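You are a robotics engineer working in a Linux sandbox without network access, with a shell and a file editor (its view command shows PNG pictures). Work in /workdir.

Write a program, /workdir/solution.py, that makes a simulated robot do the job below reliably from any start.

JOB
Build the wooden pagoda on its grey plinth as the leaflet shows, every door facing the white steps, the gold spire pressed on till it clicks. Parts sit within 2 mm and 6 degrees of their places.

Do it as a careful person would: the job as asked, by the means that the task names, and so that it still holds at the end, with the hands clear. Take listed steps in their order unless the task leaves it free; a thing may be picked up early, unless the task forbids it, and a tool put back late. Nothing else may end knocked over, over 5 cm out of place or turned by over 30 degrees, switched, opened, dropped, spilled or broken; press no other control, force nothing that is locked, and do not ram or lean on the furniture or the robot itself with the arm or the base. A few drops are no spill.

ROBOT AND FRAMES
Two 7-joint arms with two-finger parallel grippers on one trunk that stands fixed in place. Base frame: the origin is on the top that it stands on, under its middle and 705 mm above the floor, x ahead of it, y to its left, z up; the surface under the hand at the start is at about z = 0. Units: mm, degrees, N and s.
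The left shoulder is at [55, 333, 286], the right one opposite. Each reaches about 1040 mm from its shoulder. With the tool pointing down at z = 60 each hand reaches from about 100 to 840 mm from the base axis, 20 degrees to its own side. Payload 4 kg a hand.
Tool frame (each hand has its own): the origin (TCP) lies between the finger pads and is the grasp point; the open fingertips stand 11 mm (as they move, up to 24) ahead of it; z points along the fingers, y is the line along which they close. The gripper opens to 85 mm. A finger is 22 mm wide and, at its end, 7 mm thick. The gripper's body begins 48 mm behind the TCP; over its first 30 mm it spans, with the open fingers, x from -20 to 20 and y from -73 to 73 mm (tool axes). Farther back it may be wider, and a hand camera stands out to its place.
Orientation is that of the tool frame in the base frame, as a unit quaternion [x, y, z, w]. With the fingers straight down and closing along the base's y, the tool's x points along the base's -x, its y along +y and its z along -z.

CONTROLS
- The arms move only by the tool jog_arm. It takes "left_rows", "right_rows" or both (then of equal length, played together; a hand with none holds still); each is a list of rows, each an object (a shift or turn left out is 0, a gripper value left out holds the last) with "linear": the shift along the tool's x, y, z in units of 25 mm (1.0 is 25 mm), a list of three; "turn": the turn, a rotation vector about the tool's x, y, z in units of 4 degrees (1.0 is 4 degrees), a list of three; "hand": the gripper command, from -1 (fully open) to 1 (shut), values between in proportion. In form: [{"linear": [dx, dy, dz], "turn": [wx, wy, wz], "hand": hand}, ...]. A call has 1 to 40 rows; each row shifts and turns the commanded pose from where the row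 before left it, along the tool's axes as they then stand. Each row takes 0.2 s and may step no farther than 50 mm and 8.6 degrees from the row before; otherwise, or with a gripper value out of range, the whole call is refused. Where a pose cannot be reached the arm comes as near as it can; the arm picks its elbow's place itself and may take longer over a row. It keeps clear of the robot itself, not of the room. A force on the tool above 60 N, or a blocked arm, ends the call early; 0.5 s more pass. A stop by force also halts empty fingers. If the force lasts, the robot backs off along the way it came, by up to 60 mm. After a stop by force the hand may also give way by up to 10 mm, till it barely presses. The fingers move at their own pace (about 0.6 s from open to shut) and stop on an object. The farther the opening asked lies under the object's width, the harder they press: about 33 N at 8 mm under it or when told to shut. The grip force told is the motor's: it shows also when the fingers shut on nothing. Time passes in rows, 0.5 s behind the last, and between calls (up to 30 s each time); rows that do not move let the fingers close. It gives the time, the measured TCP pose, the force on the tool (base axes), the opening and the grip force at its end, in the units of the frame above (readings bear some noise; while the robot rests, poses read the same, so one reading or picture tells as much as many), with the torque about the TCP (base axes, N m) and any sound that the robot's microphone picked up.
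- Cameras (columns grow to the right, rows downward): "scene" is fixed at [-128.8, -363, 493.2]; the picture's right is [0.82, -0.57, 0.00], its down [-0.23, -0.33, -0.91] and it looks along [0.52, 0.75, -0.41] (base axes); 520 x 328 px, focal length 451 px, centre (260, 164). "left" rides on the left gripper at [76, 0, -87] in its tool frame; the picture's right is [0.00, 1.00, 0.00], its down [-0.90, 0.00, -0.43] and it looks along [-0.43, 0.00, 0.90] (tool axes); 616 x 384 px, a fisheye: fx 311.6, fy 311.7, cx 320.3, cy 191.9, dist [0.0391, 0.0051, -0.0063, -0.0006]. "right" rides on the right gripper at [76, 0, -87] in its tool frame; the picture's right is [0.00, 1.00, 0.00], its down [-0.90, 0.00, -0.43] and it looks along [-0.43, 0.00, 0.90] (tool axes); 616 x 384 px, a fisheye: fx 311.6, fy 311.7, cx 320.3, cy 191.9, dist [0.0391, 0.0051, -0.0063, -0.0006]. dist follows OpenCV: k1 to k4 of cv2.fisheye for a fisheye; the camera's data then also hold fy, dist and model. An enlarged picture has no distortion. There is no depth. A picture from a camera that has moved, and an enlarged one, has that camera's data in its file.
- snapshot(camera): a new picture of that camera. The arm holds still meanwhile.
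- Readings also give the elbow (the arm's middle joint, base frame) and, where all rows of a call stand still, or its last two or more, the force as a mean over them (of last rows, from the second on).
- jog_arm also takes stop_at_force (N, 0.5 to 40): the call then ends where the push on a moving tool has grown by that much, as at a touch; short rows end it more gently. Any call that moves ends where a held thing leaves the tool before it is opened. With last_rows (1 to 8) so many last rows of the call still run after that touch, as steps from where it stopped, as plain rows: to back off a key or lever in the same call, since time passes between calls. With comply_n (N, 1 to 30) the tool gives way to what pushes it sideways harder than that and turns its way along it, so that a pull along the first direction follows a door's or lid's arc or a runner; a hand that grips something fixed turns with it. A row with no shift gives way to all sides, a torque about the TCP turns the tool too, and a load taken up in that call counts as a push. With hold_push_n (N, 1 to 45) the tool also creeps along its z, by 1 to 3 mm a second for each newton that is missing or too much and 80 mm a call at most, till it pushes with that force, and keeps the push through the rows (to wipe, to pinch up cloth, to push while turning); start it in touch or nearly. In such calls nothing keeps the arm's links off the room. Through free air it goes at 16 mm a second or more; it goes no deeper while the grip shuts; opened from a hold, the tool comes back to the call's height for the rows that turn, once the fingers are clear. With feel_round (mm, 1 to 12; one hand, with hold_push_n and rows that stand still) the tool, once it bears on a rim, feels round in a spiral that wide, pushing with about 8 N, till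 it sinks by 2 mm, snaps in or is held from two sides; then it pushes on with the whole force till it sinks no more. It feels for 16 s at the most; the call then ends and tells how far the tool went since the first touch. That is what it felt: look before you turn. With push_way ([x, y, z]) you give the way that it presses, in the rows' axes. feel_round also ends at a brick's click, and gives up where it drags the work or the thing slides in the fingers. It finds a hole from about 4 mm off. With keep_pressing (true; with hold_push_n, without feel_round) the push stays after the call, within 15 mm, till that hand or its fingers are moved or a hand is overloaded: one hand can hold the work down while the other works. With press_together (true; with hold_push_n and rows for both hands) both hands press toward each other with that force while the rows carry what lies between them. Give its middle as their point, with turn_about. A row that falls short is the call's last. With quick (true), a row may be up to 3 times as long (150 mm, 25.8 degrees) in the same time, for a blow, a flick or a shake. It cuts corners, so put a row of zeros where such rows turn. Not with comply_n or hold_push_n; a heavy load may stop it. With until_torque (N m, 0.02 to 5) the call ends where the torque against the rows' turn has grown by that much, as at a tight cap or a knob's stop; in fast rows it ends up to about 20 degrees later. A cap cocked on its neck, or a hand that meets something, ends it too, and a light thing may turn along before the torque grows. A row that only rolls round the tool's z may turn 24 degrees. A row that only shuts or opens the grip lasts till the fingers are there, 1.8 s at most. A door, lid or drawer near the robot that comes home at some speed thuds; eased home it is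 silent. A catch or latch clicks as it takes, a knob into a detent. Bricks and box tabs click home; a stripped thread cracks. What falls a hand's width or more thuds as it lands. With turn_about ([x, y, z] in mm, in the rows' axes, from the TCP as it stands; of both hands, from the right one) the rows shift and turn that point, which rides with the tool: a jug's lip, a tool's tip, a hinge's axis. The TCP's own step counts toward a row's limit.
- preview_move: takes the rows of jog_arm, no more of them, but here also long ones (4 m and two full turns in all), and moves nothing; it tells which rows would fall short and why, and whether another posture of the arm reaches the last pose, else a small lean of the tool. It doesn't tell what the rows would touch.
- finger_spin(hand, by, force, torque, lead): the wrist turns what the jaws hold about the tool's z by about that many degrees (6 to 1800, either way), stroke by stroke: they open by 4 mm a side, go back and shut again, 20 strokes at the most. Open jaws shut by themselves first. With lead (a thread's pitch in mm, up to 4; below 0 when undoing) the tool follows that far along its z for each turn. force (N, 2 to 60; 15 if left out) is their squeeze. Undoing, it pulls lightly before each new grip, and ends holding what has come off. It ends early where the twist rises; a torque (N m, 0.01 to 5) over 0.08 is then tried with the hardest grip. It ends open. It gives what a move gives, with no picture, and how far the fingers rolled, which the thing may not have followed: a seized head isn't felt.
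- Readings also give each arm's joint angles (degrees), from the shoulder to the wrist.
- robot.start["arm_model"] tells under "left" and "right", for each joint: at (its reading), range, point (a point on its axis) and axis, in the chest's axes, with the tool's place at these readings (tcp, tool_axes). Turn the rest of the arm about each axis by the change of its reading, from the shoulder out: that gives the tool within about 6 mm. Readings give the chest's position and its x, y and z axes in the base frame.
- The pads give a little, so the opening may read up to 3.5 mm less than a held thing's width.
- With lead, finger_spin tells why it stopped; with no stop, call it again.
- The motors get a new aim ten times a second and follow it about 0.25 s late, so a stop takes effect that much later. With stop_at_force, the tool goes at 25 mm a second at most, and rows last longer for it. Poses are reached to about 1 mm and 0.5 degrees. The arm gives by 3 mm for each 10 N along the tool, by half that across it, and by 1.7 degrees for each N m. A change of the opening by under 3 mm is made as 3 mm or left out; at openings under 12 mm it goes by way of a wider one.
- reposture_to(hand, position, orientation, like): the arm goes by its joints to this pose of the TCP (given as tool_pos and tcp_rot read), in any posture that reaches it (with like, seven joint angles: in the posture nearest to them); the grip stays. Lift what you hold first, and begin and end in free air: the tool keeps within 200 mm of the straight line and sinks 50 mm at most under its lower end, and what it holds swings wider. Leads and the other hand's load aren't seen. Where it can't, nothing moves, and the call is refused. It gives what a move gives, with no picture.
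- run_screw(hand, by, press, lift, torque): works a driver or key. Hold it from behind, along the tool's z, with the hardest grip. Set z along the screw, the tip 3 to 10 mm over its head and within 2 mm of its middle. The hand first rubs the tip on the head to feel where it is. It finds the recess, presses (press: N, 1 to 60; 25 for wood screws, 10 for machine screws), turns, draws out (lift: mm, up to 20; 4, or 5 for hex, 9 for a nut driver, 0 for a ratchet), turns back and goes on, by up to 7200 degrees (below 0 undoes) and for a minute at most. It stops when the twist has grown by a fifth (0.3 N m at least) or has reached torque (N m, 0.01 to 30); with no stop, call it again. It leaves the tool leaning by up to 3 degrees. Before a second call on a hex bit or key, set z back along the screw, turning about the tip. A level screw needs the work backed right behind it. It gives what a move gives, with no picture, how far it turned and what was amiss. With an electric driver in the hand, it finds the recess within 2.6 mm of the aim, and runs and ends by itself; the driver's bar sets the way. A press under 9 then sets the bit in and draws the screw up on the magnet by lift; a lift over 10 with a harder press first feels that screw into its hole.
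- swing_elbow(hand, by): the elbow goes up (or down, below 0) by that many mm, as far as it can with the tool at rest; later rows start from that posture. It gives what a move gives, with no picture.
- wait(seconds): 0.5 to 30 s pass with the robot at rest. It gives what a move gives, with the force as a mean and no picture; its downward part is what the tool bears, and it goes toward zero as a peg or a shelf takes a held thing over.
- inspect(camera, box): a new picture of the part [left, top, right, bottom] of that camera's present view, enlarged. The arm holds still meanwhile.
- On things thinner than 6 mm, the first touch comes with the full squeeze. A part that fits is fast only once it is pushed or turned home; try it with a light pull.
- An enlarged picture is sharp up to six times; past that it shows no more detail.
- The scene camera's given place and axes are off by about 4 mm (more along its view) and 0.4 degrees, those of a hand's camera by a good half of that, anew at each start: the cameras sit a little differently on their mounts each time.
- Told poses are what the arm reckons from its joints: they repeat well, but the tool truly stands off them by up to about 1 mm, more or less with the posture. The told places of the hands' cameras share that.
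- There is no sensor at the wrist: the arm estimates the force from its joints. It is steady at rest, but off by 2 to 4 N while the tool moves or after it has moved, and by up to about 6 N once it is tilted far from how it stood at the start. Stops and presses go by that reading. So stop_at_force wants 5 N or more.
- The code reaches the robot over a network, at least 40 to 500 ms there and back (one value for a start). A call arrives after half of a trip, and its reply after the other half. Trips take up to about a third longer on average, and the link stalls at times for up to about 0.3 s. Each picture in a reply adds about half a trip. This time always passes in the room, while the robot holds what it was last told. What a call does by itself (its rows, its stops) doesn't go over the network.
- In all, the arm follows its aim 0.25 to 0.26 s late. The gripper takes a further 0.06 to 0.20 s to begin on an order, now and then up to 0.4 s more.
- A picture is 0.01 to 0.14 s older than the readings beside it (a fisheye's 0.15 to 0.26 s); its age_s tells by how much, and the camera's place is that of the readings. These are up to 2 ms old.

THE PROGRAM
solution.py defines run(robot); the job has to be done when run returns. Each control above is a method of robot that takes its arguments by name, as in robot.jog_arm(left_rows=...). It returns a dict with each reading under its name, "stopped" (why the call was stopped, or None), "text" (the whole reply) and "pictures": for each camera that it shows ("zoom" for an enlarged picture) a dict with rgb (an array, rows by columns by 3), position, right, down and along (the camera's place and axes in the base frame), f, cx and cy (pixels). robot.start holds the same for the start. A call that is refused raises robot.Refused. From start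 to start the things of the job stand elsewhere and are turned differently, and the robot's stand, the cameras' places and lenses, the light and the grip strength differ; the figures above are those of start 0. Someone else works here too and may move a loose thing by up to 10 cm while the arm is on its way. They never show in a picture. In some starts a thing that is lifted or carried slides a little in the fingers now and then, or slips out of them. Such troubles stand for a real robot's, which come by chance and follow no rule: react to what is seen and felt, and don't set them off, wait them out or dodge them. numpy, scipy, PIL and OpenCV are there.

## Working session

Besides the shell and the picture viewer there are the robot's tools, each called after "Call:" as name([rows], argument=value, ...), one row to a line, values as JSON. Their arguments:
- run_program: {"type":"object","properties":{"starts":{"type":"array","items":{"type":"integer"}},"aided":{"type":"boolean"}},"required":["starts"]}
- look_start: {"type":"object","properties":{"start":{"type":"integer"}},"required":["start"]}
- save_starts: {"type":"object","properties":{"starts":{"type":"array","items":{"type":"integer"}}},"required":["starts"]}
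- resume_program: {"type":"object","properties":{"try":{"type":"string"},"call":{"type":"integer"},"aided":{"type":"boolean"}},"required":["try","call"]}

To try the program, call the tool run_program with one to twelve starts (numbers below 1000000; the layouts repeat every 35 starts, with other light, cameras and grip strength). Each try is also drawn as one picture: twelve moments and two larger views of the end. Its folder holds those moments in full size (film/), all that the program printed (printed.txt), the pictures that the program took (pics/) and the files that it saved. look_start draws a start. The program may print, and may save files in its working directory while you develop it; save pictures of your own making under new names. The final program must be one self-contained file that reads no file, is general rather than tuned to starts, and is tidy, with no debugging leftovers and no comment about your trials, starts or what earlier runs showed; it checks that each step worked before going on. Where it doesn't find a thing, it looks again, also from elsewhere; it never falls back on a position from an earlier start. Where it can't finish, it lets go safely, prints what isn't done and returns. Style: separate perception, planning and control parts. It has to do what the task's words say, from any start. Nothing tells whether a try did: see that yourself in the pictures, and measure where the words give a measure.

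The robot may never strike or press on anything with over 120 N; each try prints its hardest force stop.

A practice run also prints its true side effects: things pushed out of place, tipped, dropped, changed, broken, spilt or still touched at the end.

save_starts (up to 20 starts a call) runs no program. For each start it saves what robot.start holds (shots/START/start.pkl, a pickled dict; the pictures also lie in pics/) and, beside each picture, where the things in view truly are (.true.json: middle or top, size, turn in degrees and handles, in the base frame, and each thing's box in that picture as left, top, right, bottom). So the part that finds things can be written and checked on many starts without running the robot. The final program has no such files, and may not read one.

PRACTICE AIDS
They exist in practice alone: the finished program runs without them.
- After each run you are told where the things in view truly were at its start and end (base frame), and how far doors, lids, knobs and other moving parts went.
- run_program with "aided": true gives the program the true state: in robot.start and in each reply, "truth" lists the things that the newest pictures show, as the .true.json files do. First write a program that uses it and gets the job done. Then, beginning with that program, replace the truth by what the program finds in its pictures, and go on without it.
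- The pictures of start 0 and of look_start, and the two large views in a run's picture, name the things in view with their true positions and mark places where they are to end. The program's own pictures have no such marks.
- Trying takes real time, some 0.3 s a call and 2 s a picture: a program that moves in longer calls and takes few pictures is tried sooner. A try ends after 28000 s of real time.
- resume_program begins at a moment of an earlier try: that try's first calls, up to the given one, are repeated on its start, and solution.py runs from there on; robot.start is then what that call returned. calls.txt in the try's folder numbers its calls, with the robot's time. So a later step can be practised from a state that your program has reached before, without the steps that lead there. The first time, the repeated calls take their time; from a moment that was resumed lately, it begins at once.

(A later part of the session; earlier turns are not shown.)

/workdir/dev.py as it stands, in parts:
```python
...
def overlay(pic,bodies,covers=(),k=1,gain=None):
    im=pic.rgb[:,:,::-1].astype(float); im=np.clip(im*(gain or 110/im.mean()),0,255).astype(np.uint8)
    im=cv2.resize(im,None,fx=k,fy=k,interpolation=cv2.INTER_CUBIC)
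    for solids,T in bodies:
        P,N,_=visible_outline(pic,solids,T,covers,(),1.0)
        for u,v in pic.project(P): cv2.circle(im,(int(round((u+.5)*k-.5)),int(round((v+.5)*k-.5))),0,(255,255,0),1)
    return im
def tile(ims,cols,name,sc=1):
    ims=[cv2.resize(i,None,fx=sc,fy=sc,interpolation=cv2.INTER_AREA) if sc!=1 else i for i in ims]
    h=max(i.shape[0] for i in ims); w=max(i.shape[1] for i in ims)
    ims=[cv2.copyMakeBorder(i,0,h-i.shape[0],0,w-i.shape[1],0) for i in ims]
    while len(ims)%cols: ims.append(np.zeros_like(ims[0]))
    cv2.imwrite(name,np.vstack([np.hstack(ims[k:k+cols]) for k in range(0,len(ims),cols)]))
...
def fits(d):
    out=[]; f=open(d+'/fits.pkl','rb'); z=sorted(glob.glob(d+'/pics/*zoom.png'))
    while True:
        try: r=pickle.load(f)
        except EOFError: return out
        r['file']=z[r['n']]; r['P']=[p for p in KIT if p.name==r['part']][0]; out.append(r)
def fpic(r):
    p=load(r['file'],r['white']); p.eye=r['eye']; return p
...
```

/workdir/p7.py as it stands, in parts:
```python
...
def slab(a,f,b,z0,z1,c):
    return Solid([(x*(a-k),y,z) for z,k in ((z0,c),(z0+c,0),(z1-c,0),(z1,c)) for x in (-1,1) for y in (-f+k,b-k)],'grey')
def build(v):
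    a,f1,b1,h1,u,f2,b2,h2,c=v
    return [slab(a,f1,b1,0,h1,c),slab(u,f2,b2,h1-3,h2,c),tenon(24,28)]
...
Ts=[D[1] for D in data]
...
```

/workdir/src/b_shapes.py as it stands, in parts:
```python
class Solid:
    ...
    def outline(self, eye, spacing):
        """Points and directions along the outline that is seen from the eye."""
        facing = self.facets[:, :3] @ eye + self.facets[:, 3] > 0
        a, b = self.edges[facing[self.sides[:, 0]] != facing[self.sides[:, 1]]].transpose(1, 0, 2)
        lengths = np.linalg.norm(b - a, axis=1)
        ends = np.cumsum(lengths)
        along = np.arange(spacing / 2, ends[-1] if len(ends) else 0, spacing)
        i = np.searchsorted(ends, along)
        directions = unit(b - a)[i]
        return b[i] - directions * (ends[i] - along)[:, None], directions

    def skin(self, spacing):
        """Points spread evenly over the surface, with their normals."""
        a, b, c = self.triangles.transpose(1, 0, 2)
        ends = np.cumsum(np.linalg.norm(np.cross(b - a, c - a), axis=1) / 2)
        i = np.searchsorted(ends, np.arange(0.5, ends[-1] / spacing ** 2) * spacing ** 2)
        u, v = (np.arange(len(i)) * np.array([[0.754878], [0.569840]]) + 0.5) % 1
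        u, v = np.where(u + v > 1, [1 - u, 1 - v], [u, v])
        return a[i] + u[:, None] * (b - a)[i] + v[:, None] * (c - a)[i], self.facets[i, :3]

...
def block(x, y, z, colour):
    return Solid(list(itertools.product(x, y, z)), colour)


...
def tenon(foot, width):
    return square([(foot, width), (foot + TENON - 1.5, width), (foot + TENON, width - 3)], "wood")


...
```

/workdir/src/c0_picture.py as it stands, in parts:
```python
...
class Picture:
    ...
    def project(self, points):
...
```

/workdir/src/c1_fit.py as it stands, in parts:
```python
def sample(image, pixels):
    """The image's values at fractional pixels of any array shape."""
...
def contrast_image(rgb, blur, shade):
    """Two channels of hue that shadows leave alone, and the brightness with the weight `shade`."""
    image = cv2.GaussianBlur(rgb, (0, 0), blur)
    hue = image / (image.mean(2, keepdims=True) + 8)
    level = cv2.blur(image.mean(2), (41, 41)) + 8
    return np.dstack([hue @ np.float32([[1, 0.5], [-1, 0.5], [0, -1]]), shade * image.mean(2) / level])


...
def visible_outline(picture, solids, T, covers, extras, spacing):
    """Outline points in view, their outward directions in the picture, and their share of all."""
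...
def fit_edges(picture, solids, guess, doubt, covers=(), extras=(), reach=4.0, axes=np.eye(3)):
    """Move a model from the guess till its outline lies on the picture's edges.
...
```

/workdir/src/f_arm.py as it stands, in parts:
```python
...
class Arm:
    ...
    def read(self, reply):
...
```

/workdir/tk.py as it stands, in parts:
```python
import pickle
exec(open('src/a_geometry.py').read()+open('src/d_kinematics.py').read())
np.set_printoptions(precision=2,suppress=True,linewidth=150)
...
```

```bash
cd /workdir && cat p7.py; cat > q1.py <<'E'
exec(open('dev.py').read())
ims=[]
for d in sorted(glob.glob('runs/011_start*')):
    for r in fits(d):
        if r['part']=='plinth':
            p=fpic(r); ims.append(overlay(p,[(PLINTH.solids,r['pose'])],k=1)); print(d,r['n'],p.rgb.shape); break
tile(ims,2,'v/a.png')
E
python q1.py
```

```text
exec(open('dev.py').read())
from scipy.optimize import least_squares
data=[]
for d in SURV:
    z=sorted(glob.glob(d+'/pics/*zoom.png')); cal=[calib(z[2]),calib(z[5])]
    tr=json.load(open(d+'/truth.json')); names=sorted(n for n in tr if 'pagoda' in n)
    p=PLINTH; Tt=tpose(p,tr[tname(p)])
    data.append([loadc(z[6+names.index(tname(p))],cal[0 if Tt[1,3]>0 else 1]),Tt,[]])
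for d in glob.glob('runs/011_start*'):
    F=fits(d); r=[r for r in F if r['part']=='plinth'][0]; h=[x for x in F if x['who']=='measure_load'][0]
    data.append([fpic(r),upright([*r['pose'][:2,3],0],yaw_of(r['pose'])),[(hand_solids(56),r['tool']),(h['P'].solids,h['pose'])]])
for D in data:
    D[1]=max((fit_edges(D[0],[tenon(24,28)],shifted(D[1],(dx,dy,0)),[8,8,0.01,0,0,.3],reach=4) for dx in (-4,0,4) for dy in (-4,0,4)),key=lambda f:f.agreement).pose
def slab(a,f,b,z0,z1,c):
    return Solid([(x*(a-k),y,z) for z,k in ((z0,c),(z0+c,0),(z1-c,0),(z1,c)) for x in (-1,1) for y in (-f+k,b-k)],'grey')
def build(v):
    a,f1,b1,h1,u,f2,b2,h2,c=v
    return [slab(a,f1,b1,0,h1,c),slab(u,f2,b2,h1-3,h2,c),tenon(24,28)]
v=np.array([60,54,60,14,46,40,46,24,1.0]); steps=PLINTH.solids[3:]
ims=[contrast_image(D[0].rgb,1.2,0.4) for D in data]
def score(v,Ts):
    S=build(v); s=[]
    for D,im,T in zip(data,ims,Ts):
        P,N,_=visible_outline(D[0],S,T,D[2],steps,2.0); px=D[0].project(P)
        s.append(np.sqrt(np.linalg.norm(sample(im,px+N)-sample(im,px-N),axis=1)).mean())
    return np.mean(s)
Ts=[D[1] for D in data]
for it in range(5):
    F=[fit_edges(D[0],build(v),T,[2,2,1,0.2,0.2,1],D[2],steps,reach=1.5) for D,T in zip(data,Ts)]; Ts=[f.pose for f in F]
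    for k in range(len(v)):
        c=v[k]+np.linspace(-1,1,9)*(2.0,1.2,.8,.5,.3)[it]; c=c[c>0.05]
        v[k]=c[np.argmax([score(np.r_[v[:k],x,v[k+1:]],Ts) for x in c])]
    print(v,np.round([f.agreement for f in F],2),np.round([T[2,3] for T in Ts[-4:]],1),flush=True)
runs/011_start0 20 (616, 616, 3)
runs/011_start13 17 (616, 616, 3)
runs/011_start20 21 (616, 616, 3)
runs/011_start8 17 (616, 616, 3)
```

View /workdir/v/a.png

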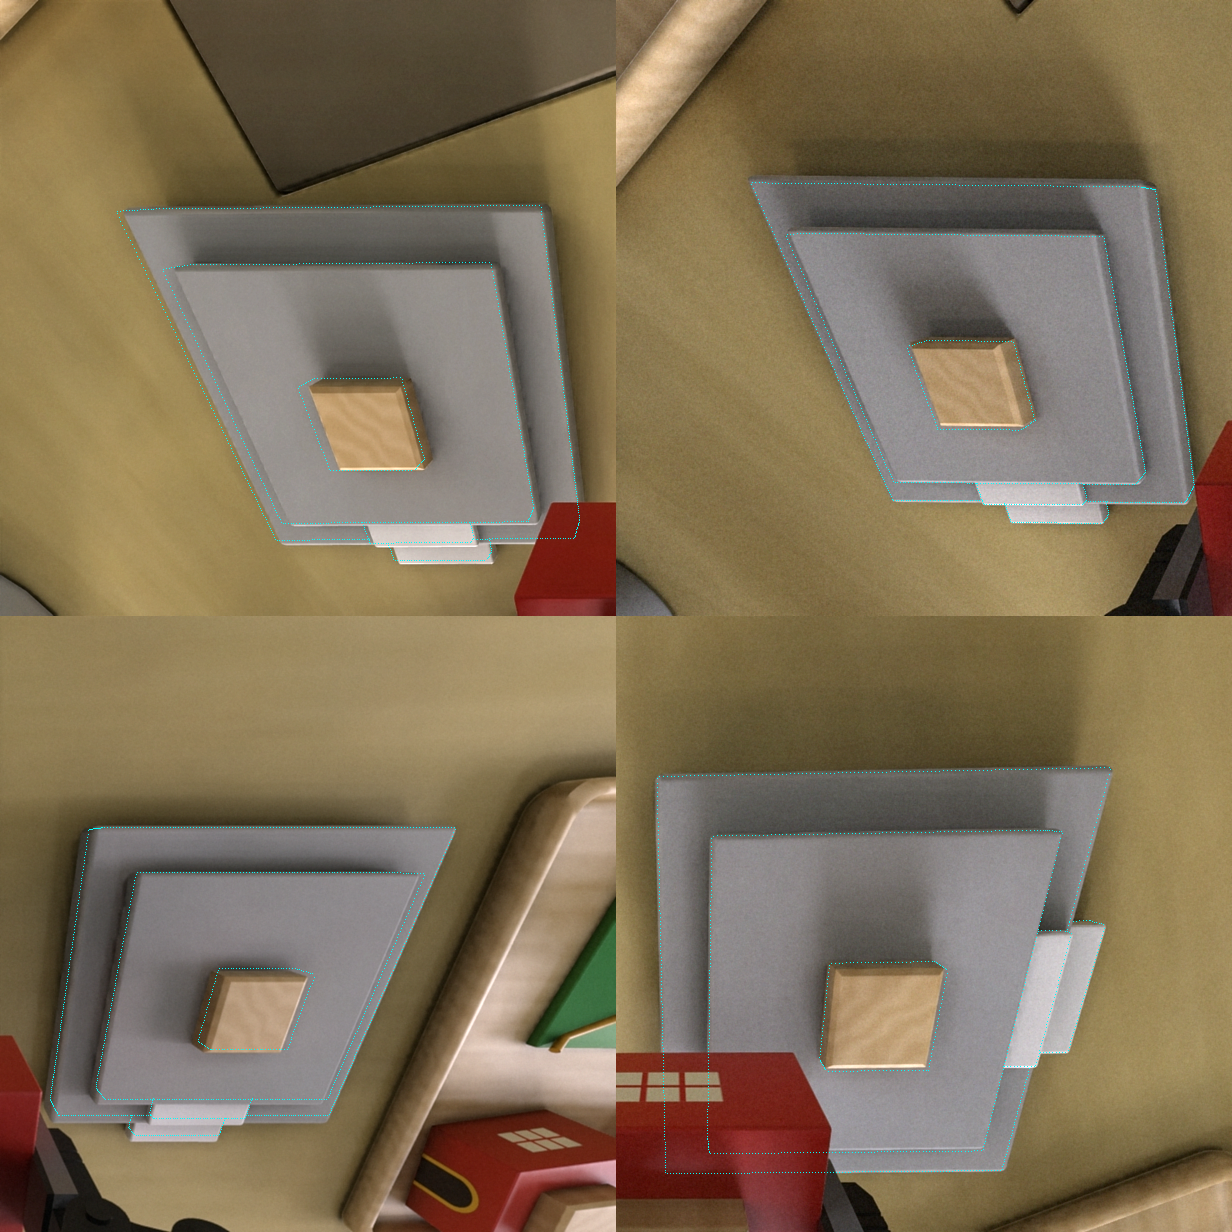

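```bash
cd /workdir && python - <<'E'
s=open('src/a_geometry.py').read()
s=s.replace("        i = np.searchsorted(ends, along)\n","        i = np.searchsorted(ends[:-1], along)\n")
s=s.replace("i = np.searchsorted(ends, np.arange(0.5","i = np.searchsorted(ends[:-1], np.arange(0.5")
open('src/a_geometry.py','w').write(s)
E
time python p7.py
```

```text
Traceback (most recent call last):
  File "/workdir/p7.py", line 29, in <module>
    F=[fit_edges(D[0],build(v),T,[2,2,1,0.2,0.2,1],D[2],steps,reach=1.5) for D,T in zip(data,Ts)]; Ts=[f.pose for f in F]
       ~~~~~~~~~^^^^^^^^^^^^^^^^^^^^^^^^^^^^^^^^^^^^^^^^^^^^^^^^^^^^^^^^
  File "<string>", line 392, in fit_edges
  File "<string>", line 345, in visible_outline
  File "<string>", line 101, in outline
IndexError: index 6 is out of bounds for axis 0 with size 6

real	0m19.842s
user	0m19.379s
sys	0m0.624s
```

```bash
cd /workdir && cat src/[a-e]*.py | sed -n 92,104p; sed -i 's/^for it in range(5):/print([np.isfinite(T).all() for T in Ts])\nfor it in range(5):/' p7.py; python - <<'E' 2>&1 | tail -20
import traceback,sys
try: exec(open('p7.py').read())
except IndexError:
    tb=sys.exc_info()[2]
    while tb.tb_next: tb=tb.tb_next
    L=tb.tb_frame.f_locals; print({k:L[k] for k in ('ends','along','i','lengths')})
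E
```

```text
    def outline(self, eye, spacing):
        """Points and directions along the outline that is seen from the eye."""
        facing = self.facets[:, :3] @ eye + self.facets[:, 3] > 0
        a, b = self.edges[facing[self.sides[:, 0]] != facing[self.sides[:, 1]]].transpose(1, 0, 2)
        lengths = np.linalg.norm(b - a, axis=1)
        ends = np.cumsum(lengths)
        along = np.arange(spacing / 2, ends[-1] if len(ends) else 0, spacing)
        i = np.searchsorted(ends, along)
        directions = unit(b - a)[i]
        return b[i] - directions * (ends[i] - along)[:, None], directions

    def skin(self, spacing):
[np.True_, np.True_, np.True_, np.True_, np.True_, np.True_, np.True_, np.True_, np.True_, np.True_, np.True_, np.True_, np.True_]
{'ends': array([ 12., 132., 246., 258., 372., 492.]), 'along': array([  1.33,   4.  ,   6.67,   9.33,  12.  ,  14.67,  17.33,  20.  ,  22.67,  25.33,  28.  ,  30.67,  33.33,  36.  ,  38.67,  41.33,  44.  ,  46.67,  49.33,  52.  ,
        54.67,  57.33,  60.  ,  62.67,  65.33,  68.  ,  70.67,  73.33,  76.  ,  78.67,  81.33,  84.  ,  86.67,  89.33,  92.  ,  94.67,  97.33, 100.  , 102.67, 105.33,
       108.  , 110.67, 113.33, 116.  , 118.67, 121.33, 124.  , 126.67, 129.33, 132.  , 134.67, 137.33, 140.  , 142.67, 145.33, 148.  , 150.67, 153.33, 156.  , 158.67,
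       161.33, 164.  , 166.67, 169.33, 172.  , 174.67, 177.33, 180.  , 182.67, 185.33, 188.  , 190.67, 193.33, 196.  , 198.67, 201.33, 204.  , 206.67, 209.33, 212.  ,
       214.67, 217.33, 220.  , 222.67, 225.33, 228.  , 230.67, 233.33, 236.  , 238.67, 241.33, 244.  , 246.67, 249.33, 252.  , 254.67, 257.33, 260.  , 262.67, 265.33,
       268.  , 270.67, 273.33, 276.  , 278.67, 281.33, 284.  , 286.67, 289.33, 292.  , 294.67, 297.33, 300.  , 302.67, 305.33, 308.  , 310.67, 313.33, 316.  , 318.67,
       321.33, 324.  , 326.67, 329.33, 332.  , 334.67, 337.33, 340.  , 342.67, 345.33, 348.  , 350.67, 353.33, 356.  , 358.67, 361.33, 364.  , 366.67, 369.33, 372.  ,
       374.67, 377.33, 380.  , 382.67, 385.33, 388.  , 390.67, 393.33, 396.  , 398.67, 401.33, 404.  , 406.67, 409.33, 412.  , 414.67, 417.33, 420.  , 422.67, 425.33,
       428.  , 430.67, 433.33, 436.  , 438.67, 441.33, 444.  , 446.67, 449.33, 452.  , 454.67, 457.33, 460.  , 462.67, 465.33, 468.  , 470.67, 473.33, 476.  , 478.67,
       481.33, 484.  , 486.67, 489.33, 492.  ]), 'i': array([0, 0, 0, 0, 1, 1, 1, 1, 1, 1, 1, 1, 1, 1, 1, 1, 1, 1, 1, 1, 1, 1, 1, 1, 1, 1, 1, 1, 1, 1, 1, 1, 1, 1, 1, 1, 1, 1, 1, 1, 1, 1, 1, 1, 1, 1, 1, 1, 1, 2, 2, 2, 2, 2,
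       2, 2, 2, 2, 2, 2, 2, 2, 2, 2, 2, 2, 2, 2, 2, 2, 2, 2, 2, 2, 2, 2, 2, 2, 2, 2, 2, 2, 2, 2, 2, 2, 2, 2, 2, 2, 2, 2, 3, 3, 3, 3, 3, 4, 4, 4, 4, 4, 4, 4, 4, 4, 4, 4,
       4, 4, 4, 4, 4, 4, 4, 4, 4, 4, 4, 4, 4, 4, 4, 4, 4, 4, 4, 4, 4, 4, 4, 4, 4, 4, 4, 4, 4, 4, 4, 4, 5, 5, 5, 5, 5, 5, 5, 5, 5, 5, 5, 5, 5, 5, 5, 5, 5, 5, 5, 5, 5, 5,
       5, 5, 5, 5, 5, 5, 5, 5, 5, 5, 5, 5, 5, 5, 5, 5, 5, 5, 5, 5, 5, 5, 6]), 'lengths': array([ 12., 120., 114.,  12., 114., 120.])}
```

```bash
cd /workdir && sed -i 's/i = np.searchsorted(ends, /i = np.searchsorted(ends[:-1], /' src/b_shapes.py && grep -n searchsorted src/*.py && time python p7.py
```

```text
src/b_shapes.py:24:        i = np.searchsorted(ends[:-1], along)
src/b_shapes.py:32:        i = np.searchsorted(ends[:-1], np.arange(0.5, ends[-1] / spacing ** 2) * spacing ** 2)
[np.True_, np.True_, np.True_, np.True_, np.True_, np.True_, np.True_, np.True_, np.True_, np.True_, np.True_, np.True_, np.True_]
[60.  55.  60.  14.5 45.5 40.5 46.  23.   1. ] [0.71 0.63 0.64 0.78 0.91 0.73 0.71 0.82 0.6  0.65 0.52 0.67 0.67] [-0.   0.4  1.8  1.4]
[60.  55.  60.  14.5 45.8 40.8 46.  23.   1. ] [0.84 0.86 0.84 0.91 0.86 0.8  0.9  0.89 0.87 0.85 0.84 0.8  0.77] [1.6 2.1 1.4 0.9]
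[60.  55.  60.  14.5 45.8 40.8 46.  22.8  1. ] [0.82 0.85 0.86 0.92 0.93 0.86 0.9  0.89 0.86 0.88 0.85 0.76 0.81] [1.6 2.1 1.3 1. ]
[60.   55.   60.   14.5  45.8  40.92 45.88 22.8   1.  ] [0.82 0.86 0.85 0.92 0.94 0.86 0.9  0.89 0.86 0.86 0.85 0.77 0.82] [1.6 2.2 1.3 1. ]
[60.   54.92 60.   14.5  45.8  40.92 45.88 22.8   1.  ] [0.83 0.85 0.87 0.92 0.93 0.86 0.9  0.89 0.87 0.87 0.85 0.75 0.77] [1.6 2.1 1.2 1.1]
real	0m32.210s
user	0m31.557s
sys	0m0.852s
```

```bash
cd /workdir && sed -i 's/v=np.array(\[60,54,60,14,46,40,46,24,1.0\])/v=np.array([60,55,60,16,46,41,46,24,1.0])/' p7.py && cat >> p7.py <<'E'
tile([overlay(D[0],[(build(v)+steps,T)],D[2]) for D,T in list(zip(data,Ts))[-4:]],2,'v/a.png')
pickle.dump((data,Ts),open('v/plinth.pkl','wb')) if 0 else None
E
time python p7.py
```

```text
[np.True_, np.True_, np.True_, np.True_, np.True_, np.True_, np.True_, np.True_, np.True_, np.True_, np.True_, np.True_, np.True_]
[60.  55.  60.  16.  46.  41.  44.5 24.   1. ] [0.76 0.71 0.83 0.89 0.9  0.87 0.8  0.89 0.77 0.98 0.9  0.81 0.92] [ 0.1  0.4  0.6 -0.7]
[60.  55.  60.  16.  46.  41.  44.5 24.   1. ] [0.88 0.9  0.94 0.92 0.92 0.87 0.79 0.9  0.77 0.99 0.89 0.75 0.9 ] [ 0.1  0.5  0.8 -0.7]
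[60.  55.  60.  16.  45.8 41.  44.9 24.2  1. ] [0.91 0.94 0.95 0.93 0.92 0.87 0.79 0.91 0.77 0.98 0.89 0.92 0.89] [ 0.   0.5  0.6 -0.7]
[60.   55.   60.   16.   45.8  41.   44.65 24.2   1.  ] [0.91 0.94 0.95 0.93 0.93 0.86 0.79 0.91 0.8  0.99 0.89 0.85 0.88] [-0.   0.5  0.5 -0.6]
[60.   55.   60.   16.   45.8  41.   44.65 24.27  1.07] [0.9  0.96 0.95 0.93 0.93 0.87 0.79 0.91 0.83 0.99 0.89 0.84 0.83] [-0.   0.5  0.6 -0.5]
real	0m32.207s
user	0m31.529s
sys	0m0.864s
```

```bash
cd /workdir && python - <<'E'
s=open('p7.py').read()
s=s[:s.index('def build')]+'''
body=[slab(60,55,60,0,16,1),slab(46,41,46,14,24,1),tenon(24,28)]
def build(v): return [block((-v[0],v[0]),(-v[1],-54),(0,v[2]),'white'),block((-v[0],v[0]),(-v[3],-40),(15,v[4]),'white')]
v=np.array([20,69,8,53,20.])
ims=[contrast_image(D[0].rgb,1.2,0.4) for D in data]
F=[fit_edges(D[0],body,D[1],[2,2,1,0.2,0.2,1],D[2],build(v),reach=2.5) for D in data]; Ts=[f.pose for f in F]
print(np.round([f.agreement for f in F],2),np.round([T[2,3] for T in Ts[-4:]],1))
def score(v):
    S=build(v); s=[]
    for D,im,T in zip(data,ims,Ts):
        P,N,_=visible_outline(D[0],S,T,D[2],body,1.0); px=D[0].project(P)
        s.append(np.sqrt(np.linalg.norm(sample(im,px+N)-sample(im,px-N),axis=1)).mean())
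    return np.mean(s)
for it in range(4):
    for k in range(len(v)):
        c=v[k]+np.linspace(-1,1,9)*(3.0,1.5,.8,.5)[it]
        v[k]=c[np.argmax([score(np.r_[v[:k],x,v[k+1:]]) for x in c])]
    print(v)
tile([overlay(D[0],[(build(v)+body,T)],D[2]) for D,T in list(zip(data,Ts))[-4:]],2,'v/a.png')
'''
open('p8.py','w').write(s)
E
python p8.py
```

```text
[0.78 0.71 0.91 0.94 0.9  0.91 0.8  0.93 0.78 0.97 0.91 0.87 0.93] [ 0.1  0.4 -0.  -0.7]
[20.   69.75  8.   53.   19.25]
[20.   69.38  8.38 53.   19.62]
[19.8  69.17  8.78 53.   19.62]
[19.8  69.17  8.9  53.   19.38]
```

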